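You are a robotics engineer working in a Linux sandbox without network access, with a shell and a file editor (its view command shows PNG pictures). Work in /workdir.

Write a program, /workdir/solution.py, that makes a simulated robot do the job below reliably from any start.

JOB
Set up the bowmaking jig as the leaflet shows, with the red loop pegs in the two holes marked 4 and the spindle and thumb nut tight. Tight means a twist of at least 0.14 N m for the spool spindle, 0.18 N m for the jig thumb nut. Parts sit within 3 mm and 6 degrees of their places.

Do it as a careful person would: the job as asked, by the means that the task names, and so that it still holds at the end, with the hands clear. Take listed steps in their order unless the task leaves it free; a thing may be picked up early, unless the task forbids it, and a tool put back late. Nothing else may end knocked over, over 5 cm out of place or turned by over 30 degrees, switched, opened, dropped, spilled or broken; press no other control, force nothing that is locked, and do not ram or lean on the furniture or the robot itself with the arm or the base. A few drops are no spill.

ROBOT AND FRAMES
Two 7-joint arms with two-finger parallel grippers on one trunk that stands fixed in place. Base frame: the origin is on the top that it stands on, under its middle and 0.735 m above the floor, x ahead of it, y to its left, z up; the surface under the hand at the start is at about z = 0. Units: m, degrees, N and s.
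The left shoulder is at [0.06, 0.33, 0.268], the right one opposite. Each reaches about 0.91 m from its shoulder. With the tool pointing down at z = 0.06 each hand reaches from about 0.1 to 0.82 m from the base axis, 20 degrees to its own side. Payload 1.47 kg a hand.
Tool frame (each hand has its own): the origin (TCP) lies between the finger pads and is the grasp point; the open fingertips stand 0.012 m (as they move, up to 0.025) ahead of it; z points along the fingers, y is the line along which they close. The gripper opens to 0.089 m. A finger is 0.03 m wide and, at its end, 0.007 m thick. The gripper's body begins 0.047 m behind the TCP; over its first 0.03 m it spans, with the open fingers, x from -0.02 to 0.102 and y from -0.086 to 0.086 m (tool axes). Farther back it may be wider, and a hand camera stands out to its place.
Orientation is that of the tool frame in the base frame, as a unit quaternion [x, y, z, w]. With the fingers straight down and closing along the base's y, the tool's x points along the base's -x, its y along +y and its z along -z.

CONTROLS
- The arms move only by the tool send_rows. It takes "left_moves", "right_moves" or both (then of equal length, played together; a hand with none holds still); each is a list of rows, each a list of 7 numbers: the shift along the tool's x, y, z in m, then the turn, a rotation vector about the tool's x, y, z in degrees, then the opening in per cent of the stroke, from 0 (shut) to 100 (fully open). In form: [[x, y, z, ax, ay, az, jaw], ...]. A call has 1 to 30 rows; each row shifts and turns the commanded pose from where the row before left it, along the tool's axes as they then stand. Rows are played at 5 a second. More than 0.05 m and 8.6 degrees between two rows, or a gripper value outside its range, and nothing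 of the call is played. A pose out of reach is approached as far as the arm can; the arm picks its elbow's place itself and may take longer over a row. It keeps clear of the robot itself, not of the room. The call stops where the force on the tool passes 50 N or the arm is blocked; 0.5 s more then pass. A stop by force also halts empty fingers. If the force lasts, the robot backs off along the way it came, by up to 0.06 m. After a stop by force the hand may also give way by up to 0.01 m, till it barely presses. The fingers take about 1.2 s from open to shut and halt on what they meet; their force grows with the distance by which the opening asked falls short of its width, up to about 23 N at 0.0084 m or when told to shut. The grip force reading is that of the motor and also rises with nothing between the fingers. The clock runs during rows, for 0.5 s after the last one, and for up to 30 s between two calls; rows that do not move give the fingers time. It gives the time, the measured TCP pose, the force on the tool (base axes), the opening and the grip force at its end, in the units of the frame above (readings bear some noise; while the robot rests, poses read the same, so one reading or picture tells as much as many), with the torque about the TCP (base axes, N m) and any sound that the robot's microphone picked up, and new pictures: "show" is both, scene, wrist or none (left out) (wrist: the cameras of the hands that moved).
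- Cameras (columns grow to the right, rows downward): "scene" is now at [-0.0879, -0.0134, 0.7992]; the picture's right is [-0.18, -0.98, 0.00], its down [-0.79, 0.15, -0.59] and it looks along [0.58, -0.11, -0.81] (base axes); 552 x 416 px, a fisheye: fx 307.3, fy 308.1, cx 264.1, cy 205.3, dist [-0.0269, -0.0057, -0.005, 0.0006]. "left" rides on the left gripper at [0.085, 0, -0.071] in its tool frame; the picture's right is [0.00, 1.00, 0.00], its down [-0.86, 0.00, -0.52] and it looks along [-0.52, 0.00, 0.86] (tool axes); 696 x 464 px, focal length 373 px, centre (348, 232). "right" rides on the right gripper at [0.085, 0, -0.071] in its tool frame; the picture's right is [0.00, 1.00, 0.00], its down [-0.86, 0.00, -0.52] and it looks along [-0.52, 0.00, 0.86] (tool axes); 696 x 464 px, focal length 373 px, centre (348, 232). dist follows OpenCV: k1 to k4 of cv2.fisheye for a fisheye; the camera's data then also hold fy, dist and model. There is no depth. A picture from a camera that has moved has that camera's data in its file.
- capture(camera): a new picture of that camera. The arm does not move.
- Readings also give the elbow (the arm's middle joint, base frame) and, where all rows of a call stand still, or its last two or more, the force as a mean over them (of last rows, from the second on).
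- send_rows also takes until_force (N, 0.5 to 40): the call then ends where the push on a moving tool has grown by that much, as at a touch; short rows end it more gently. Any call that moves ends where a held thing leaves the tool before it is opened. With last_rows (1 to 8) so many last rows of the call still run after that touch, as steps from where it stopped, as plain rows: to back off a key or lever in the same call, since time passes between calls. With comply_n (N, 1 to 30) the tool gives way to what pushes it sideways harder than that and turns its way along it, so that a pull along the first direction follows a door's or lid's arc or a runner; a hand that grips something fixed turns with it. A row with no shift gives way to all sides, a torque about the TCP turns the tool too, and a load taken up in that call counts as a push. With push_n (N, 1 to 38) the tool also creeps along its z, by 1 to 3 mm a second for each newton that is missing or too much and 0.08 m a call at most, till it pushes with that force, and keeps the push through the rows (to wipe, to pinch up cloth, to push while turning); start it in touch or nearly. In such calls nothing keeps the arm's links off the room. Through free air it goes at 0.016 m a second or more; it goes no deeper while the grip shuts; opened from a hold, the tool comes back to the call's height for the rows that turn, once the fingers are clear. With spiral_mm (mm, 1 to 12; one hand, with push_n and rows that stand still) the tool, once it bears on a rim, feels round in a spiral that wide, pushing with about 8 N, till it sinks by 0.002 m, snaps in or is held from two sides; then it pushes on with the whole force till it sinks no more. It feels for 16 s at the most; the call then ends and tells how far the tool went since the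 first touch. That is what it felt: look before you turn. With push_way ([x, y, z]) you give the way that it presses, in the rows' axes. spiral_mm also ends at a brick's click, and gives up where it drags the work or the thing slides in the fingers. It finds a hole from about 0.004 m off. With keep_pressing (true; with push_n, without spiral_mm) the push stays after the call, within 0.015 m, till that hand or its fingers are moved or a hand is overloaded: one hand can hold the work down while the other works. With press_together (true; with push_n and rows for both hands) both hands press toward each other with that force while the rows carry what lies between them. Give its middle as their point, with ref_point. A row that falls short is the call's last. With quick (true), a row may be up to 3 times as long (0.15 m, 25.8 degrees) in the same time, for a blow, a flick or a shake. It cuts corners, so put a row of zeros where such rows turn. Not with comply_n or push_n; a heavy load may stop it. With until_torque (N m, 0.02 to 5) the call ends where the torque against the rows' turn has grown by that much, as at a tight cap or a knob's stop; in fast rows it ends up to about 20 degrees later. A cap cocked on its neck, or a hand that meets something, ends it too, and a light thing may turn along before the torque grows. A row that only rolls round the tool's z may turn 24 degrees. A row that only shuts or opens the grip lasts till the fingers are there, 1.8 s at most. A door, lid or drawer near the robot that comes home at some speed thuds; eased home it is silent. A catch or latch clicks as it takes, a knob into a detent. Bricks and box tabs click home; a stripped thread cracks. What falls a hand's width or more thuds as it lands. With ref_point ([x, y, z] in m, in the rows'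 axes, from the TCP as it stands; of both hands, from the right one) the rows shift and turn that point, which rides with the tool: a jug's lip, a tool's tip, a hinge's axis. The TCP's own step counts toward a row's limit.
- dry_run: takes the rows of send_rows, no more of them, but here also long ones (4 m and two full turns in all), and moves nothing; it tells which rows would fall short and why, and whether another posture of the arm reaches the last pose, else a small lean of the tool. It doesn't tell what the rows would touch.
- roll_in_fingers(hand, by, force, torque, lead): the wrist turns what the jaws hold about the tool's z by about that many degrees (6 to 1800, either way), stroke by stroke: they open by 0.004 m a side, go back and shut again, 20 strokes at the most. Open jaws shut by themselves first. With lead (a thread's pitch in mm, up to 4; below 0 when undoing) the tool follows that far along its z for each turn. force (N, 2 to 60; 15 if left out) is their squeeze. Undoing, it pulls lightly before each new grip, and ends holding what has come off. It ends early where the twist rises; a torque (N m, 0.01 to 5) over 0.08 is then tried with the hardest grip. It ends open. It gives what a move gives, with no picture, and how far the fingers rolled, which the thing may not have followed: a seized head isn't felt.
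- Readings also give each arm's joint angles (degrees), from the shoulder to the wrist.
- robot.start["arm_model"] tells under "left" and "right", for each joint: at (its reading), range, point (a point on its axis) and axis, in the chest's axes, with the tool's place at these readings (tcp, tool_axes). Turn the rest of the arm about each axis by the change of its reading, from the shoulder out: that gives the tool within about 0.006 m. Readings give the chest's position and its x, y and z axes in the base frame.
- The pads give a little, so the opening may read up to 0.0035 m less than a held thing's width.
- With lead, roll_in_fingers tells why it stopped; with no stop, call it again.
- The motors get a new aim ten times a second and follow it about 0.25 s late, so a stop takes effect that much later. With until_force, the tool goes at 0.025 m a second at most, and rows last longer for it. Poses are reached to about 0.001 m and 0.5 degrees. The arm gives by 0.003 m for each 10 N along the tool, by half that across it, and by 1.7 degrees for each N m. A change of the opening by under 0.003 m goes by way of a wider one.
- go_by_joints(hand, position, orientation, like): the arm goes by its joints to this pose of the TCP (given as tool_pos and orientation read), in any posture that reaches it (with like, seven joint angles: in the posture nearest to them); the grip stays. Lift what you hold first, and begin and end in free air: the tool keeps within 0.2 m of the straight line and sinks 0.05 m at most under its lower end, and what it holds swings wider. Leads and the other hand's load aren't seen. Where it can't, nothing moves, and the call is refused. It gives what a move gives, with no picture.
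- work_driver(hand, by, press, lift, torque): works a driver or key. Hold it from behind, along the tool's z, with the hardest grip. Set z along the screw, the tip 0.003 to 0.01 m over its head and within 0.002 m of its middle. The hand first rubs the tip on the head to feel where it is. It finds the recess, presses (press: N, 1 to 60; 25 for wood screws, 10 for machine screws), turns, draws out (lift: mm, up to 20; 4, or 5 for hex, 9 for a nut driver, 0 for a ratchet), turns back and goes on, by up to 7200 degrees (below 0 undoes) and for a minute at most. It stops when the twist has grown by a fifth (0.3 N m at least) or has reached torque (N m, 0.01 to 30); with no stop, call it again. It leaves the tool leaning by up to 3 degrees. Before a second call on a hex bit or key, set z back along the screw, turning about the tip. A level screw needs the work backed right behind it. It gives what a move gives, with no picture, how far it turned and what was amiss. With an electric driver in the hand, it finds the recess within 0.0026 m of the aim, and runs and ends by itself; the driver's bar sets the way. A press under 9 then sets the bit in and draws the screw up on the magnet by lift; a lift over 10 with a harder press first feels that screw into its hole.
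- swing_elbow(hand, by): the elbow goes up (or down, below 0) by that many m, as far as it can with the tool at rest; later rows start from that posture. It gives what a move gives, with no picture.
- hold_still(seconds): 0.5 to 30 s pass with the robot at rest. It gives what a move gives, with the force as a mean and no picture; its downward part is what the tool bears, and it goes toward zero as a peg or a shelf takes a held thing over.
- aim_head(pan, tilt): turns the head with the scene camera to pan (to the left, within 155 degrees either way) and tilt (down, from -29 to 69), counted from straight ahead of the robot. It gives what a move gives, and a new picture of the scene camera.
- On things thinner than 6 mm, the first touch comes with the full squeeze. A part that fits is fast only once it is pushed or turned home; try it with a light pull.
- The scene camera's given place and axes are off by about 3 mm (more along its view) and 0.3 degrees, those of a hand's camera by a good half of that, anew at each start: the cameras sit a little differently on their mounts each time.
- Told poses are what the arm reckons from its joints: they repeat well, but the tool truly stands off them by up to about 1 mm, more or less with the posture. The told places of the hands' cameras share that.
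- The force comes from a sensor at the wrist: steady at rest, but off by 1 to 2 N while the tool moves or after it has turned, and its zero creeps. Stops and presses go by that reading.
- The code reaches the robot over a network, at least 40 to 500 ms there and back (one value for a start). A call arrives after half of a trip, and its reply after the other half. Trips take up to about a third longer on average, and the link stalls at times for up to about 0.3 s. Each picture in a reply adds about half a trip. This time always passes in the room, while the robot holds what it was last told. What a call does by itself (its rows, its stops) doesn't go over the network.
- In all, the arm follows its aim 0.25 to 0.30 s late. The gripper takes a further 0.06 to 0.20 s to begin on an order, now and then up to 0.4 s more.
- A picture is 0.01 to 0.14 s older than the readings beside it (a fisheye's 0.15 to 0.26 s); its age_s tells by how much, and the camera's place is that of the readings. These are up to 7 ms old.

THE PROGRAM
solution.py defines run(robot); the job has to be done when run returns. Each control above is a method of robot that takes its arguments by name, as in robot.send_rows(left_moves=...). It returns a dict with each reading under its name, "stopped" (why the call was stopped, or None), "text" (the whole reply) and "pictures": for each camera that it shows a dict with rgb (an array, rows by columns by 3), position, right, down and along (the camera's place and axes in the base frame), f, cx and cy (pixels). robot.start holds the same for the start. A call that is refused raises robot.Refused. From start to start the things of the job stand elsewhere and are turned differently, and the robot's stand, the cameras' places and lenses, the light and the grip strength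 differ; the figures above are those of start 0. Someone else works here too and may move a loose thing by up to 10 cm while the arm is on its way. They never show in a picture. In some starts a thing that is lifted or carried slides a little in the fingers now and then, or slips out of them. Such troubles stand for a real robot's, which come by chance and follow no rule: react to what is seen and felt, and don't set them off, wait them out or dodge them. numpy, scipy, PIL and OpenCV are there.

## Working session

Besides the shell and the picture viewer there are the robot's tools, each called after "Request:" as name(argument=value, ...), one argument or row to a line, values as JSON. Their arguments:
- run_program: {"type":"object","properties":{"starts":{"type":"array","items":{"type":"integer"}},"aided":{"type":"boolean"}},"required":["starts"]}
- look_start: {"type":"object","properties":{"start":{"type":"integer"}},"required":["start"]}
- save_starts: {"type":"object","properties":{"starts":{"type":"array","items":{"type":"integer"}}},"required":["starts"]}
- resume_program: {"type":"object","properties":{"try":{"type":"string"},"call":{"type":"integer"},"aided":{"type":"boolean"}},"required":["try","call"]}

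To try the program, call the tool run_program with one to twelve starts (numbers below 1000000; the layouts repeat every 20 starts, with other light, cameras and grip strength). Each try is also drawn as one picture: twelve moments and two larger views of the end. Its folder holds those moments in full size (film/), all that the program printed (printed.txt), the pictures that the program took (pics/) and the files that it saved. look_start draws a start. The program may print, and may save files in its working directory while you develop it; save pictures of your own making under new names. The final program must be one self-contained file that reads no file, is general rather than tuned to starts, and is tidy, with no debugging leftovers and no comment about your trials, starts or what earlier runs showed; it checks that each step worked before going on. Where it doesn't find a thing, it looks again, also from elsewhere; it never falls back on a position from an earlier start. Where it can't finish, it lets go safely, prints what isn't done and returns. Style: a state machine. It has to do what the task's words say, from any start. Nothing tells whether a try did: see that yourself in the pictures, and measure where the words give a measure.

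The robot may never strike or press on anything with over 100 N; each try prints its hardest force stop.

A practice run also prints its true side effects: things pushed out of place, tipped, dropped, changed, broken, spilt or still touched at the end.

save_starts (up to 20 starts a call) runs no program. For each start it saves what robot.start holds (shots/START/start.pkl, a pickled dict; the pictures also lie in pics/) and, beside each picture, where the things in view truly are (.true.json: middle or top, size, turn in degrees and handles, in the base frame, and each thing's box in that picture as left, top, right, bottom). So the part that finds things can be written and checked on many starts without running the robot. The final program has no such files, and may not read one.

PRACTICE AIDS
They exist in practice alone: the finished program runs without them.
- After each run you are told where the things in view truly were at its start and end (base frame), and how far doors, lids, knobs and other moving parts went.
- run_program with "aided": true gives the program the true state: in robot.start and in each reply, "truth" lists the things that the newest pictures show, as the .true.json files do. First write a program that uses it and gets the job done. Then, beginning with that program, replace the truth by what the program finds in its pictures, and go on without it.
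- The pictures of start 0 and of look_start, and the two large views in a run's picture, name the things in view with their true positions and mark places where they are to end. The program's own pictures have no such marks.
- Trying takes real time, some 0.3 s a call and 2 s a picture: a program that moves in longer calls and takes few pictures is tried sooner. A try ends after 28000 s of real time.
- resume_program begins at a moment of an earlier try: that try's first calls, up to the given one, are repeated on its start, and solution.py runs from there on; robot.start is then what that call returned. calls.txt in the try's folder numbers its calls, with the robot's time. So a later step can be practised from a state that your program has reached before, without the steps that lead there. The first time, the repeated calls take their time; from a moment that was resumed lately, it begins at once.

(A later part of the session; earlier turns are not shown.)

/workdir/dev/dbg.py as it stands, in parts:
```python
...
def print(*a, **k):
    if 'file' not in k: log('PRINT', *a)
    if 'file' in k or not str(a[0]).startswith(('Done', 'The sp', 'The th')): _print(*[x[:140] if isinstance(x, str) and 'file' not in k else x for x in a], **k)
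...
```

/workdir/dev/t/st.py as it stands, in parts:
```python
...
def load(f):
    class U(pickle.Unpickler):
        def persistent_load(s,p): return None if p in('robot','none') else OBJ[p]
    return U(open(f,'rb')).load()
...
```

```bash
cd /workdir/dev; cat s5_task.py
```

```text
# ---------------------------------------------------------------- planning

FINGER_ROOM = 0.014  # how much wider than a part the fingers open round it
OVERHANGS = (0.013, 0.01, 0.007, 0.004, 0.0025, 0.001)  # how far the fingertips may reach past a part's grip point
STEEPEST_LEAN = 65  # of the tool against a part that it holds upright


@dataclass
class Plan:
    """How a part is to be moved: to its seat, or first to a place from which it can be gripped better."""

    arm: Arm
    pose: np.ndarray  # of the part, where it is
    grasp: np.ndarray  # of the tool
    target: np.ndarray  # of the part, where it goes
    rotation: np.ndarray  # of the tool there
    to_seat: bool


def lean_of(held):
    return np.degrees(np.arctan2(held[0, 2], -held[2, 2]))


def tool_for(held, rotation, target):
    """The tool pose, turned about as `rotation`, that gives a held part the foot and the axis of `target`."""
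    rotation = swing(rotation @ held[:3, 2], target[:3, 2]) @ rotation
    return frame(target[:3, 3] - rotation @ held[:3, 3], rotation)


def blocked(relief, tool, point):
    """Whether something stands between the camera and the point."""
    way = to_outer(tool, CAMERA[:3, 3]) - point
    return relief.gap(frame(point), np.arange(0.02, np.linalg.norm(way), 0.003)[:, None] * unit(way)) < 0


def viewpoints(arm, bench, point, away, unlike=None):
    """Tool poses from which the camera sees the point from this far away, the best first.

    Views across the corners of the jig are best: in them, things that stand in a row do not hide each other.
    With `unlike`, the view should be about square to that picture's.
    """
    tight, roomy, views = bench.relief(0.002), bench.relief(0.012), []
    for yaw, (lean, cost) in product(range(0, 360, 15), ((0, 0), (-15, 3), (15, 8))):
        rotation = tool_rotation(heading(bench.jig[:3, 0]) + yaw, lean)
        camera = frame(np.zeros(3), rotation) @ CAMERA
        pose = frame(point - away * camera[:3, 2] - camera[:3, 3], rotation)
        if roomy.gap(pose, hand_points(STROKE)) > 0.02:
            cost += arm.effort(pose) + 10 * abs(direction(2 * yaw)[0]) + 20 * blocked(tight, pose, point)
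            if unlike is not None:
                cost += 40 * direction(tool_yaw(pose) - heading(unlike.eye - point))[0] ** 2
            views.append((cost, pose))
    return (pose for _, pose in sorted(views, key=lambda view: view[0])
            if arm.can_reach(pose, at_least(pose, FLIGHT_HEIGHT)))


def grasps(part, pose):
    """Ways to take the part between the pads, as (cost, part pose, tool pose)."""
    overhangs = [overhang for overhang in OVERHANGS if overhang < part.grip - 0.0019]
    for end in (pose, part.reversed(pose))[:1 + part.reversible]:
        axis, upright = end[:3, 2], tilt(end) < 4
        for yaw, lean in product(range(0, 360, 15), range(-135, 136, 15) if tilt(end) > 60 else range(-45, 46, 15)):
            rotation = swing(UP, axis) @ tool_rotation(yaw + (0 if upright else heading(axis)), lean)
            if tilt(end) > 120 or rotation[2, 2] > -0.5 or abs(rotation[2, 1]) > 0.2:
                continue
            cost = abs(lean) / 3 + 40 * abs(rotation[2, 1]) + angle_between(rotation[:, 2], -UP) / 10
            for aside, overhang in product((0, 0.006, -0.006, 0.011, -0.011), overhangs):
                tcp = to_outer(end, UP * part.grip) - rotation @ [aside, 0, fingertip(part.width) - overhang]
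                yield cost + 800 * abs(aside) + 3 * overhangs[0] / overhang, end, frame(tcp, rotation)


class Planner:
    """Chooses the arm, the grasp and the way of placing for one part."""

    def __init__(self, bench, step, pose, shunned):
        self.step, self.part, self.pose, self.shunned = step, step.part, pose, shunned
        self.tight, self.roomy = (bench.relief(margin, without=pose) for margin in (0.002, 0.007))
        self.points = hand_points(self.part.width, min(STROKE, self.part.width + FINGER_ROOM))
        self.spots = bench.free_spots()

    def usable(self, arm, tool):
        tried = any(arm is other and alike(tool, bad, 0.02, 25) for other, bad in self.shunned)
        return not tried and arm.can_reach(tool, shifted(tool, 0.07 * UP))

    def cheapest(self, arm, held, options):
        """Of (cost, target, tool rotation), the cheapest that the arm can manage, or None."""
        tools = [(cost, target, tool_for(held, rotation, target)) for cost, target, rotation in options]
        tools = [(cost + arm.effort(tool), target, tool) for cost, target, tool in tools]
        for cost, target, tool in sorted(tools, key=lambda option: option[0])[:30]:
            if self.tight.gap(tool, self.points) > 0.0005 and self.usable(arm, tool):
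                return cost, target, tool[:3, :3]
        return None

    def at_seat(self, arm, held):
        """The camera should look across the jig, so as to see its holes, and past what already stands there."""
        seat, entry, options = self.step.pose(arm.jig), self.step.pose(arm.jig, self.step.entry + 0.002), []
        for yaw in range(-180, 180, 15):
            rotation = tool_rotation(heading(arm.jig[:3, 0]) + yaw, lean_of(held))
            hidden = blocked(self.tight, tool_for(held, rotation, entry), entry[:3, 3])
            options.append((8 * abs(direction(yaw)[1]) + 20 * hidden, seat, rotation))
        return self.cheapest(arm, held, options)

    def on_board(self, arm, held):
        """At a free spot: a ring so that it settles flat, a rod upright or else lying with its top toward the arm."""
        def remoteness(spot):
            return 10 * np.linalg.norm(spot - self.pose[:3, 3]) + 30 * abs(arm.polar(frame(spot))[1] - 0.42)

        part, lean, options = self.part, lean_of(held), []
        if part.bore:
            slant = np.clip(lean, -45, 45)
        else:
            slant = np.sign(lean) * part.lying if abs(lean) > STEEPEST_LEAN else 0.0
        for spot, yaw in product(sorted(self.spots, key=remoteness)[:24:4], range(0, 360, 30)):
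            rotation = tool_rotation(yaw, lean - slant)
            pose = part.placed(spot, rotation @ held[:3, :3])
            cost = remoteness(spot) + 10 * pose[:2, 2] @ unit((spot - arm.pivots[0])[:2]) * (not part.bore)
            options.append((cost, shifted(pose, UP * (BOARD_TOP - part.lowest(pose))), rotation))
        return self.cheapest(arm, held, options)

    def options(self, arms):
        """The grasps that seem clear, as (cost, arm, part pose, tool pose, whether it can go straight to its seat)."""
        for cost, end, tool in grasps(self.part, self.pose):
            if self.tight.gap(tool, self.points[::9]) > 0.001:
                held = np.linalg.inv(tool) @ end
                square = abs(lean_of(held)) < 1 and tilt(end) < 4 and abs(held[0, 3]) < 0.001
                steep = abs(lean_of(held)) > STEEPEST_LEAN
                to_seat = square or (self.part.sunk > 0 and not steep)
                cost += 6 * (self.roomy.gap(tool, self.points[::9]) < 0.001) + 40 * (not to_seat) + 50 * steep
                yield from ((cost + arm.effort(tool), arm, end, tool, to_seat) for arm in arms)

    def plan(self, arms):
        plans, tried = [], set()
        for cost, arm, end, tool, to_seat in sorted(self.options(arms), key=lambda option: option[0]):
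            if len(plans) > 5 or any(cost > total for total, _ in plans):
                break
            held = np.linalg.inv(tool) @ end
            pick, place = (arm, *tool[:3, :3].round(3).flat), (arm, *held[:3, 2:].round(3).flat)
            if pick in tried or place in tried or self.tight.gap(tool, self.points) < 0.001:
                continue
            usable = self.usable(arm, tool)
            tried.add(place if usable else pick)
            if usable and (placing := (self.at_seat if to_seat else self.on_board)(arm, held)):
                plans.append((cost + placing[0], Plan(arm, end, tool, *placing[1:], to_seat)))
        return min(plans, key=lambda plan: plan[0], default=(0, None))[1]


def next_aim(misses, rotation):
    """Where, against its seen place, a hole most likely is after these misses. Sight is least sure along the view."""
    offsets = grid((-0.004, 0.0041, -0.004, 0.0041), 0.0002)
    along = direction(tool_yaw(frame(UP, rotation)))
    odds = (1 + (offsets @ along / 0.0016) ** 2 + (offsets @ np.cross(UP, along) / 0.001) ** 2) ** -2.5
    for miss in misses:
        odds *= 1 - 0.95 * np.exp(-(np.linalg.norm(offsets - miss, axis=2) / 0.0009) ** 4)
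    return offsets.reshape(-1, 3)[ndimage.gaussian_filter(odds, 2).argmax()]


# ---------------------------------------------------------------- the job

SURVEY_SPOTS = ((0.46, 0.27), (0.28, 0.27), (0.36, 0.08))  # for the left hand; mirrored for the right
PROBE_OFFSET = 0.01  # how far beside its hole a part first touches down
TRIES_PER_MEASUREMENT = 4
MOST_MISSES = 24  # with one grip
MOST_GRASPS = 12  # that are tried for a way there, with one arm
MOST_SETBACKS = 8  # in one step


class State(Enum):
    SURVEY = auto()
    CALIBRATE = auto()
    TAKE_STOCK = auto()
    CHOOSE = auto()
    LOCATE = auto()
    APPROACH = auto()
    PICK = auto()
    SET_DOWN = auto()
    MEASURE = auto()
    INSERT = auto()
    SCREW = auto()
    TIGHTEN = auto()
    CHECK = auto()
    INSPECT = auto()
    RECOVER = auto()
    FINISH = auto()
    END = auto()


class Job:
    """The state machine. Each state has a method of its name, which returns the next state."""

    def __init__(self, robot):
        self.robot = robot
        self.arms = [Arm(robot, "right"), Arm(robot, "left")]
        self.arm = self.arms[0]  # the one at work; the other is parked
        self.bench = self.plan = None
        self.overview = []  # (arm, picture) of the last survey
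        self.rough_jig = None  # the jig as the last survey showed it
        self.sighting, self.close_ups = None, []  # the pose of the part at hand, and the pictures that gave it
        self.misses = []  # where it was tried in vain, against the seen place of its hole
        self.heading_for, self.shunned = None, []  # the tool pose aimed at, and those that gave trouble in this step
        self.setbacks = self.surveys = 0

    @property
    def step(self):
        return next((step for step in STEPS if step not in self.bench.done), None)

    def run(self):
        state = State.SURVEY
        while state is not State.END:
            try:
                state = getattr(self, state.name.lower())()
            except (Trouble, self.robot.Refused) as trouble:
                print(f"{state.name}: {trouble}")
                state = self.setback(State.RECOVER)

    def setback(self, state):
        self.setbacks += 1
        return state if self.setbacks <= MOST_SETBACKS else State.FINISH

    def shun(self):
        if self.heading_for is not None:
            self.shunned.append((self.arm, self.heading_for))
        self.heading_for = None

    def use(self, arm):
        for other in self.arms:
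            if other is not arm:
                other.park()
        self.arm = arm

    # -- looking

    def view(self, point, away, unlike=None):
        """Look at a point with the empty hand; with `unlike`, go round it from where that picture was taken."""
        arm = self.arm
        for pose in viewpoints(arm, self.bench, point, away, unlike):
            with suppress(NoWay):
                if unlike is None:
                    arm.fly(at_least(pose, FLIGHT_HEIGHT))
                arm.travel(pose, self.bench.relief(0.012))
                return arm.look(self.bench.board)
        raise Trouble("there is no place to look from")

    def sight(self, pictures):
        """Update the pose of the part at hand from these pictures; tells whether they show it."""
        bench, part = self.bench, self.step.part
        point = part.middle(self.sighting)
        seen = sorted(bench.search(part, pictures, near=point), key=lambda at: np.linalg.norm(part.middle(at) - point))
        if not seen or colour_match(part, seen[0], pictures[-1:]) < 0.2:
            return False
        bench.forget(part, self.sighting)
        bench.note(part, seen[:1] + bench.loose[part] + seen[1:])
        self.sighting, self.close_ups = seen[0], pictures
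        return True

    def follow_jig(self, picture):
        """Update the jig's place from the holes in a picture taken over it."""
        covered = [step.spot for step in (*self.bench.done, self.step) if step]
        jig, clarity = fit_jig([picture], self.arm.jig, covered, [0.002, 0.002, 0, 0, 0, 0.4], 6)
        if clarity < 0.25:
            raise Trouble("the jig's holes are not where they were")
        self.arm.jig = self.bench.jig = jig

    def watch_load(self, picture):
        """Measure how the part sits in the fingers; the height of its foot is known."""
        arm = self.arm
        seen, clarity = fit_part(arm.load, arm.pose @ arm.held, [picture], [0.0015, 0.0008, 0.0002, 0.3, 2, 0], 0.002)
        if clarity > 0.2:
            arm.held = np.linalg.inv(arm.pose) @ seen

    def seated(self, step, picture):
        """Whether the picture shows the step's part on its seat."""
        seat = step.pose(self.arm.jig)
        starts = [shifted(seat, UP * rise) for rise in (0.0, 0.005, 0.01)]
        pose, quality = best_fit(step.part, starts, [picture], [0.0004, 0.0004, 0.003, 0.5, 0.5, 0], 0.002)
        return quality > 0.2 and distance(pose, seat) < 0.003

    # -- states

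    def survey(self):
        """Picture the whole table with both hands, each time from other sides, and find the jig."""
        yaw = (0, 60, -60)[self.surveys % 3]
        self.surveys, self.overview = self.surveys + 1, []
        for arm in sorted(self.arms, key=lambda arm: arm is not self.arm):
            self.use(arm)
            for x, y in SURVEY_SPOTS:
                pose = frame([x, arm.sign * y, 0.32], tool_rotation(arm.sign * yaw, 15))
                if arm.can_reach(pose):
                    arm.fly(pose)
                    arm.set_opening(STROKE)
                    self.overview.append((arm, arm.look()))
        self.rough_jig = find_jig([picture for _, picture in self.overview])
        if self.rough_jig is None and self.bench is None:
            raise Trouble("the jig is not in sight")
        if self.bench is None:
            return State.CALIBRATE
        unmoved = self.rough_jig is None or all(alike(arm.jig, self.rough_jig, 0.003, 0.8) for arm in self.arms)
        return State.TAKE_STOCK if unmoved else State.CALIBRATE

    def calibrate(self):
        """See the jig from three sides with each hand, which tells both its place and how the camera sits."""
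        jig, covered = self.rough_jig, [step.spot for step in self.bench.done] if self.bench else []
        for arm in sorted(self.arms, key=lambda arm: arm is not self.arm):
            self.use(arm)
            bearing, pictures = arm.polar(jig)[0], []
            arm.fly(frame([*jig[:2, 3], FLIGHT_HEIGHT], tool_rotation(bearing - 120)))
            for twist, height in ((-120, 0.18), (0, 0.2), (120, 0.18)):
                arm.move(*arm.route(frame([*jig[:2, 3], height], tool_rotation(bearing + twist)), 0.0))
                pictures.append(arm.look())
            fitted, clarity = fit_jig(pictures, jig, covered, [0.004, 0.004, 0.0005, 0.1, 0.1, 1.5], 8,
                                      np.array([0.002, 0.002, 0.003, 0.2, 0.2, 0.2]))
            if clarity < 0.3:
                raise Trouble("the jig is not where it was seen")
            arm.jig, arm.mount = fitted, pictures[0].mount
        self.bench = self.bench or Bench(self.arm.jig)
        self.bench.jig = self.arm.jig
        return State.TAKE_STOCK

    def take_stock(self):
        """Find the loose parts in the survey's pictures."""
        bench, pictures = self.bench, [picture for _, picture in self.overview]
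        for arm, picture in self.overview:
            picture.mount = arm.mount
            picture.balance(bench.board)
        for part in bench.loose:
            if bench.pending(part):
                bench.note(part, bench.search(part, pictures) + bench.loose[part])
        self.overview = []
        return State.CHOOSE

    def choose(self):
        """Take the next step's part: one that is on its spot already, else one that has fallen, else the nearest."""
        bench, step = self.bench, self.step
        if step is None:
            return State.INSPECT
        if not bench.loose[step.part]:
            raise Trouble(f"no {step.part.name} is in sight")
        for pose in sorted(bench.loose[step.part],
                           key=lambda at: (not step.holds(bench.jig, at), tilt(at) < 15, distance(at, bench.jig))):
            if plan := Planner(bench, step, pose, self.shunned).plan(self.arms):
                self.sighting = pose
                self.use(plan.arm)
                return State.LOCATE
        self.shunned = []
        raise Trouble(f"the {step.part.name} cannot be gripped where it is")

    def locate(self):
        """Look at the part closely from two sides; it may have been moved since it was seen."""
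        arm, step, part = self.arm, self.step, self.step.part
        arm.set_opening(STROKE)
        first = self.view(part.middle(self.sighting), 0.3)
        if colour_match(part, self.sighting, [first]) < 0.2:
            self.sight([first])
        if not self.sight([first, self.view(part.middle(self.sighting), 0.23, unlike=first)]):
            self.bench.forget(part, self.sighting)
            raise Trouble(f"the {part.name} is not where it was seen")
        return State.CHECK if step.holds(arm.jig, self.sighting) and not step.thread else State.APPROACH

    def approach(self):
        """Bring the open hand over the best grasp that it can get to."""
        arm, relief = self.arm, self.bench.relief(0.012)
        planner = Planner(self.bench, self.step, self.sighting, self.shunned)
        for _ in range(MOST_GRASPS):
            self.plan = planner.plan([arm])
            if self.plan is None:
                break
            grasp = self.heading_for = self.plan.grasp
            rise = max(0.02, 0.014 - relief.gap(grasp, np.vstack([planner.points, hand_points(STROKE)])))
            with suppress(NoWay):
                arm.travel(shifted(grasp, UP * rise), relief, grasp)
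                return State.PICK
            self.shun()
        return self.setback(State.CHOOSE)

    def pick(self):
        """Look once more, close the fingers on the part and lift it."""
        arm, part, plan = self.arm, self.step.part, self.plan
        if not (self.sight(self.close_ups + [arm.look(self.bench.board)]) and part.same_pose(self.sighting, plan.pose)):
            self.heading_for = None
            arm.rise()
            return self.setback(State.LOCATE)
        pose = shifted(plan.pose, part.middle(self.sighting) - part.middle(plan.pose))
        grasp = at_least(pose @ np.linalg.inv(plan.pose) @ plan.grasp, plan.grasp[2, 3] - 0.001)
        arm.set_opening(part.width + FINGER_ROOM)
        if arm.feel_to(shifted(grasp, 0.006 * UP), force=5):
            raise Trouble("the fingers met something on the way down")
        arm.settle(shifted(grasp, 0.006 * UP))
        if arm.feel_to(grasp, stride=0.002):
            arm.move(shifted(arm.pose, 0.001 * UP))
        held = np.linalg.inv(arm.pose) @ pose
        arm.set_opening(0.0)
        if abs(arm.width - part.width) > 0.0035:
            raise Trouble(f"the fingers did not close on the {part.name}")
        self.bench.forget(part, self.sighting)
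        self.heading_for, self.misses = None, []
        if self.step.holds(arm.jig, pose):
            return State.SCREW
        rotation = turn([0, 180 - lean_of(held), 0])  # the pads centre the part and turn it into their plane
        arm.load = part
        arm.held = frame(to_outer(held, UP * part.grip) * [1, 0, 1] - part.grip * rotation[:, 2], rotation)
        arm.move(shifted(arm.pose, 0.002 * UP))
        if arm.feel_to(shifted(arm.pose, UP * (part.sunk + 0.015)), force=10):
            arm.let_go()
            raise Trouble(f"the {part.name} is stuck")
        return State.MEASURE if plan.to_seat else State.SET_DOWN

    def put_down(self, target, rotation):
        arm, part = self.arm, self.step.part
        tool = self.heading_for = tool_for(arm.held, rotation, target)
        arm.travel(shifted(tool, 0.02 * UP), self.bench.relief(0.012), tool)
        if not (arm.feel_to(shifted(tool, 0.005 * UP), stride=0.002)
                or arm.feel_to(shifted(tool, -0.008 * UP), stride=0.001)):
            raise Trouble("the board was not felt")
        arm.let_go()
        arm.move(shifted(arm.pose, 0.06 * UP), stride=0.015)
        self.bench.note(part, [target] + self.bench.loose[part])
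        self.heading_for = None

    def set_down(self):
        self.put_down(self.plan.target, self.plan.rotation)
        return self.setback(State.CHOOSE)

    def aim(self, height, offset=0.0):
        """The tool pose that has the held part's foot at this height over its hole, or beside it."""
        return tool_for(self.arm.held, self.plan.rotation, shifted(self.step.pose(self.arm.jig, height), offset))

    def foot(self):
        """The held part's foot against its spot on the jig's top."""
        return (self.arm.pose @ self.arm.held - self.step.pose(self.arm.jig, 0.0))[:3, 3]

    def measure(self):
        """Touch down beside the hole to learn the part's height in the fingers; then see part and jig together."""
        arm, entry, aside = self.arm, self.step.entry, PROBE_OFFSET * self.plan.rotation[:, 1]
        self.heading_for = self.aim(self.step.seat)
        arm.travel(self.aim(entry + 0.025, aside), self.bench.relief(0.012), self.heading_for)
        self.follow_jig(arm.look())
        if not (arm.feel_to(self.aim(entry + 0.007, aside), stride=0.0015, force=3)
                or arm.feel_to(self.aim(entry - 0.012, aside), stride=0.001, force=3)):
            raise Trouble("the part touched nothing beside its hole")
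        arm.held = np.linalg.inv(arm.pose) @ shifted(arm.pose @ arm.held, UP * (entry - self.foot()[2]))
        arm.move(shifted(arm.pose, 0.003 * UP))
        picture = arm.look()
        self.watch_load(picture)
        self.follow_jig(picture)
        return State.INSERT

    def insert(self):
        """Lower the part lightly where its hole most likely is, till it sinks to its seat or onto its thread."""
        arm, step = self.arm, self.step
        rest, start = step.seat + step.thread, step.entry
        for _ in range(TRIES_PER_MEASUREMENT):
            offset = next_aim(self.misses, self.plan.rotation)
            arm.move(self.aim(start + 0.003, offset), stride=0.005)
            arm.settle(self.aim(start + 0.002, offset))
            tried, height = self.foot() * [1, 1, 0], start + 0.001
            arm.ease_down(0.007, stride=0.0005)
            while rest + 0.0015 < self.foot()[2] < height - 0.0013:
                height = self.foot()[2]
                arm.ease_down(height - rest + 0.003, stride=0.0005 if height > start - 0.002 else 0.001)
            if self.foot()[2] <= rest + 0.0015:
                self.heading_for = None
                if step.thread:
                    return State.SCREW
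                arm.let_go()
                return State.CHECK
            self.misses.append(tried)
            start = min(step.entry, self.foot()[2] + 0.001) if step.part.bore else step.entry
            arm.move(shifted(arm.pose, UP * (start + 0.003 - self.foot()[2])), stride=0.005)
        if len(self.misses) >= MOST_MISSES:
            raise Trouble("the part does not go in")
        return State.MEASURE

    def screw(self):
        """Run the part down its thread till it resists."""
        self.arm.load = self.arm.held = None
        left = 360 * (1000 * self.step.thread / THREAD_PITCH_MM + 3)
        while left > 0:
            rolled, reason = self.arm.roll(1080, torque=0.1)
            if reason:
                return State.TIGHTEN
            left -= max(rolled, 180)
        raise Trouble("the thread does not take")

    def tighten(self):
        """Grip the part by its widest rim and turn it till it stands a twist well over the one asked for."""
        arm, step, part = self.arm, self.step, self.step.part
        if 2 * part.radius > part.width + 0.005:
            arm.set_opening(2 * part.radius + 0.01)
            height = max(0.003 + fingertip(2 * part.radius), part.length - PALM + 0.002)
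            if arm.feel_to(frame(step.pose(arm.jig, step.seat + height)[:3, 3], arm.pose[:3, :3]), stride=0.003):
                arm.move(shifted(arm.pose, 0.001 * UP))
        for margin in (0.07, 0.07, 0.06, 0.05, 0.04, 0.03, 0.03):
            rolled, reason = arm.roll(120, torque=step.twist + margin)
            if "torque asked for" in reason and rolled < 30:
                print(f"The {part.name} stands a twist of {step.twist + margin:.2f} N m.")
                return State.CHECK
        raise Trouble(f"the {part.name} does not get tight")

    def check(self):
        """Draw the hand up and see that the part sits on its seat."""
        arm, bench, step = self.arm, self.bench, self.step
        seat = step.pose(arm.jig)
        bench.note(step.part, [seat] + bench.loose[step.part])
        arm.rise(seat[2, 3] + step.part.length + 0.05, stride=0.015)
        arm.set_opening(STROKE)
        picture = self.view(step.part.middle(seat), 0.25)
        self.follow_jig(picture)
        if not self.seated(step, picture):
            raise Trouble(f"the {step.part.name} is not on its seat")
        bench.forget(step.part, seat)
        bench.done.append(step)
        self.shunned, self.setbacks = [], 0
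        print(f"Done: {step.name}.")
        return State.CHOOSE

    def inspect(self):
        """See that the dowels and the pegs still stand in their holes."""
        picture = self.view(self.bench.jig[:3, 3] + 0.02 * UP, 0.3)
        self.follow_jig(picture)
        for step in STEPS:
            if step.part.sunk and not self.seated(step, picture):
                self.bench.done.remove(step)
                raise Trouble(f"a {step.part.name} is no longer on its seat")
        return State.FINISH

    def recover(self):
        """Put down what the hand holds, draw it up and look over the table afresh."""
        arm = self.arm
        self.shun()
        if arm.load:
            if placing := Planner(self.bench, self.step, arm.pose @ arm.held, self.shunned).on_board(arm, arm.held):
                self.put_down(*placing[1:])
        arm.release()
        return State.SURVEY

    def finish(self):
        for clear in (self.arm.release, self.arm.park):
            try:
                clear()
            except (Trouble, self.robot.Refused) as trouble:
                print(f"FINISH: {trouble}")
        undone = [step.name for step in STEPS if not self.bench or step not in self.bench.done]
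        print("Not done: " + "; ".join(undone) + "." if undone else "The jig is set up.")
        return State.END


def run(robot):
    Job(robot).run()
```

```bash
cd /workdir/dev; cat dbg.py lib.py ed.py; cat t/stat.py t/st.py; ls t; ls ../runs | tail -30
```

```text
# ---- development wrapper (not part of the final program)
import pickle, time, io, os
np.set_printoptions(suppress=True, linewidth=200)
_LOG = open('log.txt', 'w')
_KIND = {'tall dowel': DOWEL, 'loop peg': PEG, 'spool spindle': SPINDLE, 'wide ribbon spool': SPOOL, 'tension washer': WASHER, 'jig thumb nut': NUT}
_S = dict(n=0, truth=None, t=0, calls=0, job=None, hook=None)
def log(*a): print(f"[{_S['t']:.0f}s c{_S['calls']}]", *a, file=_LOG, flush=True)
_print = print
def print(*a, **k):
    if 'file' not in k: log('PRINT', *a)
    if 'file' in k or not str(a[0]).startswith(('Done', 'The sp', 'The th')): _print(*[x[:140] if isinstance(x, str) and 'file' not in k else x for x in a], **k)
class _Robot:
    def __init__(s, r): s.r = r; s.start = r.start; s.Refused = r.Refused
    def __getattr__(s, n):
        def f(**k):
            rep = getattr(s.r, n)(**k); _S['calls'] += 1; _S['t'] = rep.get('time', _S['t'])
            if n == 'capture': _S['truth'] = rep.get('truth'); _S['data'] = rep['pictures'][k['camera']]
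            if n == 'roll_in_fingers': log('  roll', k['torque'], [l for l in rep['text'].split('\n') if l.startswith(('fingers', 'stopped', 'strokes'))], rep[k['hand'] + '_tool_pos'], 'J7', rep[k['hand'] + '_joint angles'][6])
            if 'left_elbow' in rep and rep['left_elbow'][1] > 0.455 and _S['calls'] > 8: log('  ELBOW', rep['left_elbow'], rep['left_joint angles'])
            odd = [l[:90] for l in rep.get('text', '').split('\n') if any(w in l for w in ('sound', 'thud', 'click', 'crack', 'heard', 'slid', 'slip'))]
            if odd and n != 'roll_in_fingers' or any('crack' in l for l in odd): log('  NOTE', odd)
            return rep
        return f
def _true(part, near):
    ts = [t for t in _S['truth'] or [] if _KIND.get(t['name']) is part]
    if not ts: return ''
    t = min(ts, key=lambda t: np.linalg.norm(t['centre'] - near)); return f"e-t {((near - t['centre']) * 1000).round(1)} tilt {t['tilt']}"
def _wrap(cls, name, after):
    f = getattr(cls, name)
    def g(self, *a, **k):
        t = time.process_time(); r = f(self, *a, **k); after(self, a, k, r, time.process_time() - t); return r
    setattr(cls, name, g)
def _look(arm, a, k, r, dt):
    _S['n'] += 1; j = _S['job']; r.n = _S['n']
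    pickle.dump(dict(_S['data'], truth=_S['truth'], tool=arm.pose, width=arm.width, side=arm.side, mount=arm.mount, jig=arm.jig, held=arm.held, state=_S['state'],
                     step=j.bench and j.step and STEPS.index(j.step), board=j.bench and j.bench.board), open(f"p{_S['n']:03}.pkl", 'wb'))
    log(f"  look p{_S['n']:03}", arm.side, arm.pose[:3, 3].round(3), 'J', arm.read('joint angles').round(0).astype(int))
_wrap(Arm, 'look', _look)
_wrap(Arm, 'feel_to', lambda arm, a, k, r, dt: r and log('  touch', ((arm.pose[:3, 3] - a[0][:3, 3]) * 1000).round(1), 'z', arm.pose[2, 3].round(4), 'foot', arm.load and (_S['job'].foot() * 1000).round(1), 'F', arm.read('wrist_force')))
_wrap(Arm, 'ease_down', lambda arm, a, k, r, dt: log('  ease', round(a[0] * 1000, 1), 'foot', (_S['job'].foot() * 1000).round(1), 'F', arm.read('wrist_force'), 'stop' if arm.reply['stopped'] else ''))
_wrap(Arm, 'objection', lambda arm, a, k, r, dt: r and log('  objection', a[-1][:3, 3].round(3), f'yaw {tool_yaw(a[-1]):.0f} tilt {180 - tilt(a[-1]):.0f}', len(a), r[r.find('('):][:70]))
NoWay.__init__ = lambda s, a: log('  noway', str(a)[:50])
_wrap(Arm, 'set_opening', lambda arm, a, k, r, dt: a[0] == 0 and log('  shut', arm.width, arm.read('grip_force')))
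_wrap(Bench, 'search', lambda b, a, k, r, dt: log('  search', a[0].name, _S.pop('found', ''), [f"{a[0].middle(p).round(3)} t{tilt(p):.0f} {_true(a[0], a[0].middle(p))}" for p in r], f'{dt:.1f}s'))
_wrap(Planner, 'plan', lambda s, a, k, r, dt: log('  plan', r and (r.arm.side, f'yaw {tool_yaw(r.grasp):.0f} tilt {180 - tilt(r.grasp):.0f}', 'grip', (to_inner(r.grasp, to_outer(r.pose, UP * s.part.grip)) * 1000).round().tolist(), bool(r.to_seat), r.target[:3, 3].round(3).tolist(), f'yaw {tool_yaw(frame(UP, r.rotation)):.0f} tilt {180 - tilt(frame(UP, r.rotation)):.0f}'), f'{dt:.1f}s'))
_wrap(Job, 'watch_load', lambda j, a, k, r, dt: log('  held', (j.arm.held[:3, 3] * 1000).round(1), f'lean {lean_of(j.arm.held):.1f}', _true(j.arm.load, j.arm.load.middle(j.arm.pose @ j.arm.held))))
_wrap(Job, 'follow_jig', lambda j, a, k, r, dt: log('  jig', _S.pop('jf'), (j.arm.jig[:3, 3] * 1000).round(1), round(heading(j.arm.jig[:, 0]), 2)))
_wrap(Job, 'seated', lambda j, a, k, r, dt: log('  seated', a[0].part.name, r, 'q', round(float(_S['bf'][1]), 2), ((_S['bf'][0] - a[0].pose(j.arm.jig))[:3, 3] * 1000).round(1), _true(a[0].part, a[0].part.middle(a[0].pose(j.arm.jig)))))
_wrap(Job, 'calibrate', lambda j, a, k, r, dt: [log('  cal', m.side, (m.jig[:3, 3] * 1000).round(1), (m.mount[:3, 3] * 1000).round(1)) for m in j.arms])
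_REG = {id(o): i for i, o in enumerate([*STEPS, *_KIND.values(), Arm, Bench, Plan, Job])}
_OBJ = [*STEPS, *_KIND.values(), Arm, Bench, Plan, Job]
class _P(pickle.Pickler):
    def persistent_id(s, o):
        if isinstance(o, _Robot): return 'robot'
        if isinstance(o, Picture): return 'none'
        return _REG.get(id(o))
def _save(job, s):
    if s.name in ('CHOOSE', 'APPROACH', 'INSERT', 'MEASURE', 'SCREW', 'TIGHTEN', 'CHECK', 'RECOVER', 'SET_DOWN', 'LOCATE'):
        for a in job.arms: a.reply = {k: v for k, v in a.reply.items() if k not in ('pictures', 'truth')}
        _P(open(f"st_{_S['calls']:04}_{s.name}.pk", 'wb')).dump(job)
def _load(f, robot):
    class U(pickle.Unpickler):
        def persistent_load(s, p): return robot if p == 'robot' else None if p == 'none' else _OBJ[p]
    return U(open(f, 'rb')).load()
for _s in State:
    if _s is not State.END:
        def _mk(f, s):
            def g(self):
                _S['state'] = s.name; log(s.name, self.bench and self.step and self.step.part.name or ''); _save(self, s)
                if _S['hook']: _S['hook'](self, s)
                return f(self)
            return g
        setattr(Job, _s.name.lower(), _mk(getattr(Job, _s.name.lower()), _s))
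_fj, _fp, _bf = fit_jig, find_parts, best_fit
def fit_jig(*a, **k):
    r = _fj(*a, **k); _S['jf'] = round(r[1], 2)
    if len(a[0]) > 1 or r[1] < 0.3: log(f'  jigfit {r[1]:.2f}')
    return r
def find_parts(*a, **k):
    r = _fp(*a, **k); _S['found'] = [round(float(q), 2) for p, q in r]; return r
def best_fit(*a, **k):
    r = _S['bf'] = _bf(*a, **k); return r
def _go(job, state):
    while state is not State.END:
        try: state = getattr(job, state.name.lower())()
        except (Trouble, job.robot.Refused) as trouble:
            print(f"{state.name}: {trouble}"); state = job.setback(State.RECOVER)
def run(robot):
    _S['job'] = Job(_Robot(robot)); _S['job'].run()
import sys,pickle,glob,os,time
sys.path.insert(0,'/workdir/dev')
exec(''.join(open('/workdir/dev/'+f).read() for f in ('s1_geom.py','s2_things.py','s3_vision.py','s4_arm.py','s5_task.py')),globals())
np.set_printoptions(suppress=True,linewidth=200)
RUNS=sorted(glob.glob('/workdir/runs/01[01]_start*'))
def raw(f): return pickle.load(open(f,'rb'))
def pic(f,mount=None):
    d=raw(f); p=Picture(d,np.eye(4) if mount is None else mount,d['width']); p.d=d; p.name=f; return p
def truejig(r):
    t=[t for f in glob.glob(r+'/survey*.pkl') for t in raw(f)['truth'] if t['name']=='bowmaking jig'][0]
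    return np.array([t['centre'][0],t['centre'][1]+0.04,0.036])
def mounts(): return pickle.load(open('/workdir/dev/mounts.pk','rb'))
def draw(p,sets=(),c=None,s=None,out=400,mask=True,label=''):
    """crop of size s around pixel c with outline point sets drawn"""
    h,w=p.rgb.shape[:2]
    if c is None: c=(w/2,h/2); k=out/w; size=(out,int(h*k))
    else: k=out/s; size=(out,out)
    M=np.array([[k,0,size[0]/2-c[0]*k],[0,k,size[1]/2-c[1]*k]])
    im=255*(np.clip(p.rgb,0,255)/255)**0.75
    if mask: im=im+(1-p.clear)[...,None]*np.array([0,0,60.])
    im=np.clip(cv2.warpAffine(im.astype(np.float32),M,size,flags=cv2.INTER_CUBIC),0,255).astype(np.uint8)
    for pts,col in zip(sets,[(0,255,255),(255,0,255),(255,255,0),(0,255,0),(255,0,0),(255,255,255)]*9):
        for u in p.project(pts)@M[:,:2].T+M[:,2]:
            if np.abs(u).max()<1e4: cv2.circle(im,(int(u[0]*8),int(u[1]*8)),6,col,-1,cv2.LINE_AA,3)
    cv2.putText(im,label,(2,12),0,0.42,(255,255,255),1)
    return im
def sheet(ims,cols,f='/tmp/m.png'):
    h=max(i.shape[0] for i in ims); ims=[np.pad(i,((0,h-i.shape[0]),(0,0),(0,0))) for i in ims]
    ims=ims+[ims[0]*0]*(-len(ims)%cols)
    cv2.imwrite(f,np.vstack([np.hstack(ims[i:i+cols]) for i in range(0,len(ims),cols)])[...,::-1])
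KIND={'tall dowel':DOWEL,'loop peg':PEG,'spool spindle':SPINDLE,'wide ribbon spool':SPOOL,'tension washer':WASHER,'jig thumb nut':NUT}
def allpics(pat='*'):
    M=mounts()
    for r in RUNS:
        for f in sorted(glob.glob(r+f'/{pat}.pkl')):
            if 'scene' in f or 'tmp' in f: continue
            p=pic(f,M[r,raw(f)['side']]); p.jig=M[r]; p.short=f.split('start')[-1][:-4]; yield p
def sub(f,a,b):
    f='/workdir/dev/'+f; s=open(f).read(); assert s.count(a)==1,(f,a,s.count(a)); open(f,'w').write(s.replace(a,b))
def between(f,a,b,new):
    f='/workdir/dev/'+f; s=open(f).read(); assert s.count(a)==1,(f,a,s.count(a)); i=s.index(a); j=s.index(b,i) if b else len(s); open(f,'w').write(s[:i]+new+s[j:])
G,T,V,A,K='s1_geom.py','s2_things.py','s3_vision.py','s4_arm.py','s5_task.py'
import re,sys,glob,numpy as np
rows={}
for r in sorted(glob.glob(f'/workdir/runs/{sys.argv[1]}_start*'),key=lambda r:int(r.split('start')[1])):
    out=[]; state=part=None; n=0; last=None; side=''; nw=0
    for l in open(r+'/log.txt'):
        t=l.split('] ',1)[1].rstrip() if '] ' in l else ''
        m=re.match(r'([A-Z_]{4,}) ?(.*)',t)
        if m and m[1]!='PRINT':
            if n and m[1] not in('MEASURE','INSERT'):
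                out.append(f"{part[:3]}{side[0].upper()}{n}({last[0]:+.1f},{last[1]:+.1f})"); rows.setdefault(part,[]).append([n,*last[:2]]); n=0
            state,part=m[1],m[2]
            if state in('RECOVER','SET_DOWN'): out.append(state[:3])
        if 'look' in t and 'PRINT' not in t: side=t.split()[2]
        nw+='noway' in t
        m=re.search(r'ease (\S+) foot \[(.*?)\]',t)
        if m: n+=m[1]=='7.0'; last=list(map(float,m[2].split()))
    print(r.split('start')[1],' '.join(out),f'noway {nw}' if nw else '')
for k,v in rows.items(): v=np.array(v); print(k,len(v),'tries',v[:,0].mean().round(1),v[:,0].max(),'mean',v[:,1:].mean(0).round(2),'sd',v[:,1:].std(0).round(2))
import sys; sys.path.insert(0,'/workdir/dev')
import lib; from lib import *
import __main__
OBJ=[*STEPS,*KIND.values(),Arm,Bench,Plan,Job]
def load(f):
    class U(pickle.Unpickler):
        def persistent_load(s,p): return None if p in('robot','none') else OBJ[p]
    return U(open(f,'rb')).load()
if __name__=='__main__':
    j=load(sys.argv[1])
    for P,ps in j.bench.loose.items(): print(P.name,[(P.middle(p).round(3).tolist(),round(tilt(p))) for p in ps])
    print('holes',np.round(j.bench.holder_holes,3).tolist())
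moved.py
plan.py
seat.py
show.py
st.py
stat.py
t1.py
t2.py
t3.py
t4.py
t5.py
tilted.py
011_start42
011_start6
011_start68
012_start0
012_start1
013_start11
013_start16
013_start19
013_start2
013_start21
013_start27
013_start3
013_start33
013_start4
013_start5
013_start6
013_start8
014_start21
015_start10
015_start12
015_start14
015_start15
015_start24
015_start26
015_start31
015_start36
015_start41
015_start53
015_start7
015_start9
```

View /tmp/m.png

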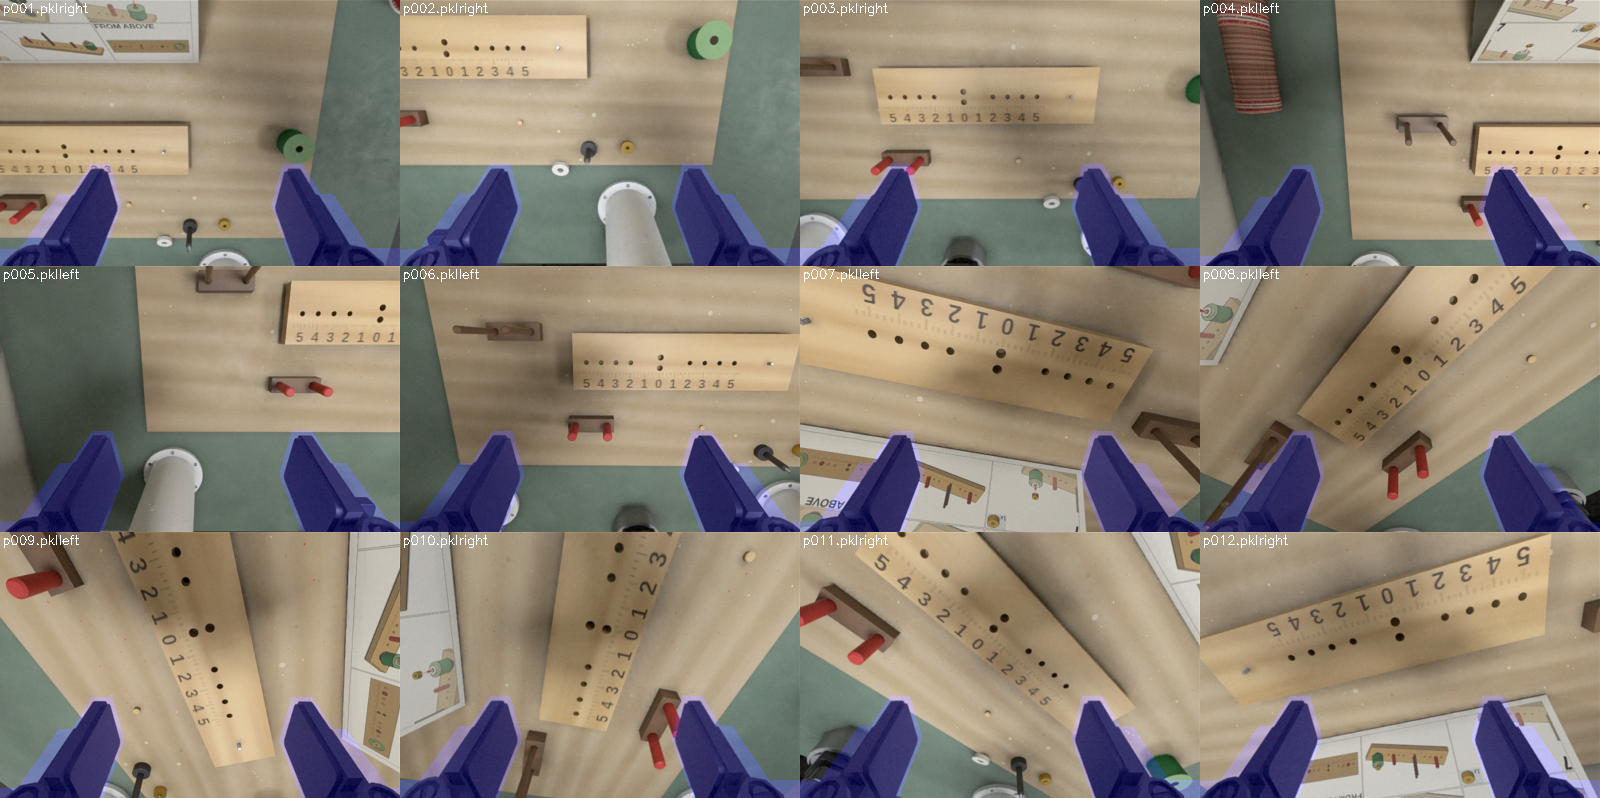

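```bash
cd /workdir; python3 - <<'E'
import json,glob,numpy as np
for s in range(20):
    T={}
    for f in glob.glob(f'shots/{s}/pics/*.true.json'):
        d=json.load(open(f)); d=d if isinstance(d,list) else d.get('things',d)
        for t in d: T[(t['name'],tuple(np.round(t.get('centre',t.get('top',[0,0,0])),3)))]=t
    j=[t for (n,_),t in T.items() if n=='bowmaking jig']
    if not j: print(s,'nojig'); continue
    j=j[0]; c=np.array(j['centre'])+[0,.04,0]
    print(s,np.round(c[:2],3),j.get('yaw',j.get('turn')),sorted((n[:9],*np.round((np.array(p)-c)[:2]*1000).astype(int).tolist()) for (n,p) in T if any(k in n for k in('dowel','peg','holder','rack'))))
E
grep -n "" runs/015_start53/log.txt | tail -32 | cut -c1-230
```

```text
0 [0.43 0.03] -90.0 [('loop peg', -119, 90), ('loop peg', -119, 150), ('tall dowe', 51, 220), ('tall dowe', 51, 280)]
1 [ 0.38 -0.02] -90.0 [('loop peg', -120, 90), ('loop peg', -120, 150), ('tall dowe', 50, 220), ('tall dowe', 50, 280)]
2 [ 0.43 -0.07] -90.0 [('loop peg', -119, 90), ('loop peg', -119, 150), ('tall dowe', 51, 220), ('tall dowe', 51, 280)]
3 [0.431 0.08 ] -90.0 [('loop peg', -120, 90), ('loop peg', -120, 150), ('tall dowe', 50, 220), ('tall dowe', 50, 280)]
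4 [ 0.38 -0.02] -90.0 [('loop peg', -119, 90), ('loop peg', -119, 150), ('tall dowe', 51, 220), ('tall dowe', 51, 280)]
5 [0.381 0.08 ] -90.0 [('loop peg', -120, 90), ('loop peg', -120, 150), ('tall dowe', 50, 220), ('tall dowe', 50, 280)]
6 [0.38 0.03] -90.0 [('loop peg', -119, 90), ('loop peg', -119, 150), ('tall dowe', 51, 220), ('tall dowe', 51, 280)]
7 [0.43 0.03] -90.0 [('loop peg', -119, 90), ('loop peg', -119, 150), ('tall dowe', 51, 220), ('tall dowe', 51, 280)]
8 [0.431 0.08 ] -90.0 [('loop peg', -120, 90), ('loop peg', -120, 150), ('tall dowe', 50, 220), ('tall dowe', 50, 280)]
9 [0.43 0.03] -90.0 [('loop peg', -119, 90), ('loop peg', -119, 150), ('tall dowe', 51, 220), ('tall dowe', 51, 280)]
10 [0.381 0.08 ] -90.0 [('loop peg', -120, 90), ('loop peg', -120, 150), ('tall dowe', 50, 220), ('tall dowe', 50, 280)]
11 [0.381 0.08 ] -90.0 [('loop peg', -120, 90), ('loop peg', -120, 150), ('tall dowe', 50, 220), ('tall dowe', 50, 280)]
12 [0.431 0.13 ] -90.0 [('loop peg', -120, 90), ('loop peg', -120, 150), ('tall dowe', 50, 220), ('tall dowe', 50, 280)]
13 [0.38 0.03] -90.0 [('loop peg', -119, 90), ('loop peg', -119, 150), ('tall dowe', 51, 220), ('tall dowe', 51, 280)]
14 [ 0.43 -0.02] -90.0 [('loop peg', -119, 90), ('loop peg', -119, 150), ('tall dowe', 51, 220), ('tall dowe', 51, 280)]
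15 [ 0.43 -0.02] -90.0 [('loop peg', -119, 90), ('loop peg', -119, 150), ('tall dowe', 51, 220), ('tall dowe', 51, 280)]
16 [0.381 0.13 ] -90.0 [('loop peg', -120, 90), ('loop peg', -120, 150), ('tall dowe', 50, 220), ('tall dowe', 50, 280)]
17 [0.38 0.03] -90.0 [('loop peg', -119, 90), ('loop peg', -119, 150), ('tall dowe', 51, 220), ('tall dowe', 51, 280)]
18 [0.431 0.08 ] -90.0 [('loop peg', -120, 90), ('loop peg', -120, 150), ('tall dowe', 50, 220), ('tall dowe', 50, 280)]
19 [ 0.38 -0.02] -90.0 [('loop peg', -119, 90), ('loop peg', -119, 150), ('tall dowe', 51, 220), ('tall dowe', 51, 280)]
329:[1271s c570]   look p087 left [0.412 0.006 0.203] J [ 45   3  -3 118   0  59  -2]
330:[1271s c570]   search dowel [0.55, 0.44] ['[0.378 0.04  0.062] t0 e-t [  6.    9.7 -16. ] tilt 0'] 2.1s
331:[1271s c570] APPROACH dowel
332:[1271s c570]   plan ('left', 'yaw 60 tilt 0', 'grip', [-11.0, -0.0, 12.0], True, [0.389, 0.029, 0.018], 'yaw 0 tilt 0') 0.7s
333:[1278s c572] PICK dowel
334:[1279s c574]   look p088 left [0.383 0.049 0.178] J [ 42  -4  -1 131   0  54 100]
335:[1279s c574]   search dowel [0.39, 0.38] ['[0.378 0.04  0.062] t0 e-t [  5.9   9.7 -16. ] tilt 0'] 4.2s
336:[1287s c576]   touch [ 0.3 -0.8 54.6] z 0.1624 foot None F [0.6 0.1 0.9]
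337:[1287s c576] PRINT PICK: the fingers met something on the way down
338:[1287s c576] RECOVER dowel
339:[1290s c578] SURVEY dowel
340:[1297s c582]   look p089 left [0.46 0.27 0.32] J [  2 -21   0 126  14  68 -62]
341:[1300s c585]   look p090 left [0.28 0.27 0.32] J [  2 -60   0 148  12  84 -58]
342:[1302s c588]   look p091 left [0.36 0.08 0.32] J [ 36 -29   1 133   7  62 -26]
343:[1311s c593]   look p092 right [ 0.46 -0.27  0.32] J [  2 -22   0 126  14  68 -62]
344:[1314s c596]   look p093 right [ 0.281 -0.27   0.32 ] J [  2 -60   0 148  13  84 -58]
345:[1318s c599]   look p094 right [ 0.36  -0.081  0.32 ] J [ 36 -29   0 133   7  62 -26]
346:[1318s c599] TAKE_STOCK dowel
347:[1318s c599]   search dowel [0.39, 0.34] ['[0.388 0.03  0.079] t0 e-t [-0.7 -0.1  1.1] tilt 0'] 4.0s
348:[1318s c599] CHOOSE dowel
349:[1318s c599]   plan ('left', 'yaw 0 tilt 0', 'grip', [-11.0, 0.0, 12.0], True, [0.389, 0.029, 0.018], 'yaw 0 tilt 0') 0.6s
350:[1329s c601] LOCATE dowel
351:[1334s c606]   look p095 left [ 0.339 -0.02   0.264] J [ 48  -6   4 117   0  68 -84]
352:[1340s c610]   look p096 left [0.412 0.006 0.203] J [ 41   3   2 117   0  60  -2]
353:[1340s c610]   search dowel [0.56, 0.44] ['[0.378 0.04  0.061] t0 e-t [  5.9   9.8 -17. ] tilt 0'] 2.1s
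354:[1340s c610] APPROACH dowel
355:[1340s c610]   plan ('left', 'yaw -120 tilt 0', 'grip', [11.0, 0.0, 15.0], True, [0.389, 0.029, 0.018], 'yaw -135 tilt 0') 0.9s
356:[1346s c612] PICK dowel
357:[1347s c614]   look p097 left [0.384 0.049 0.177] J [ 39  -4   2 130   0  54 -80]
358:[1347s c614]   search dowel [0.44, 0.38] ['[0.388 0.03  0.077] t0 e-t [-0.9 -0.1 -1.1] tilt 0'] 3.6s
359:[1352s c615] FINISH dowel
360:[1354s c616] PRINT Not done: second dowel in its centre hole.
```

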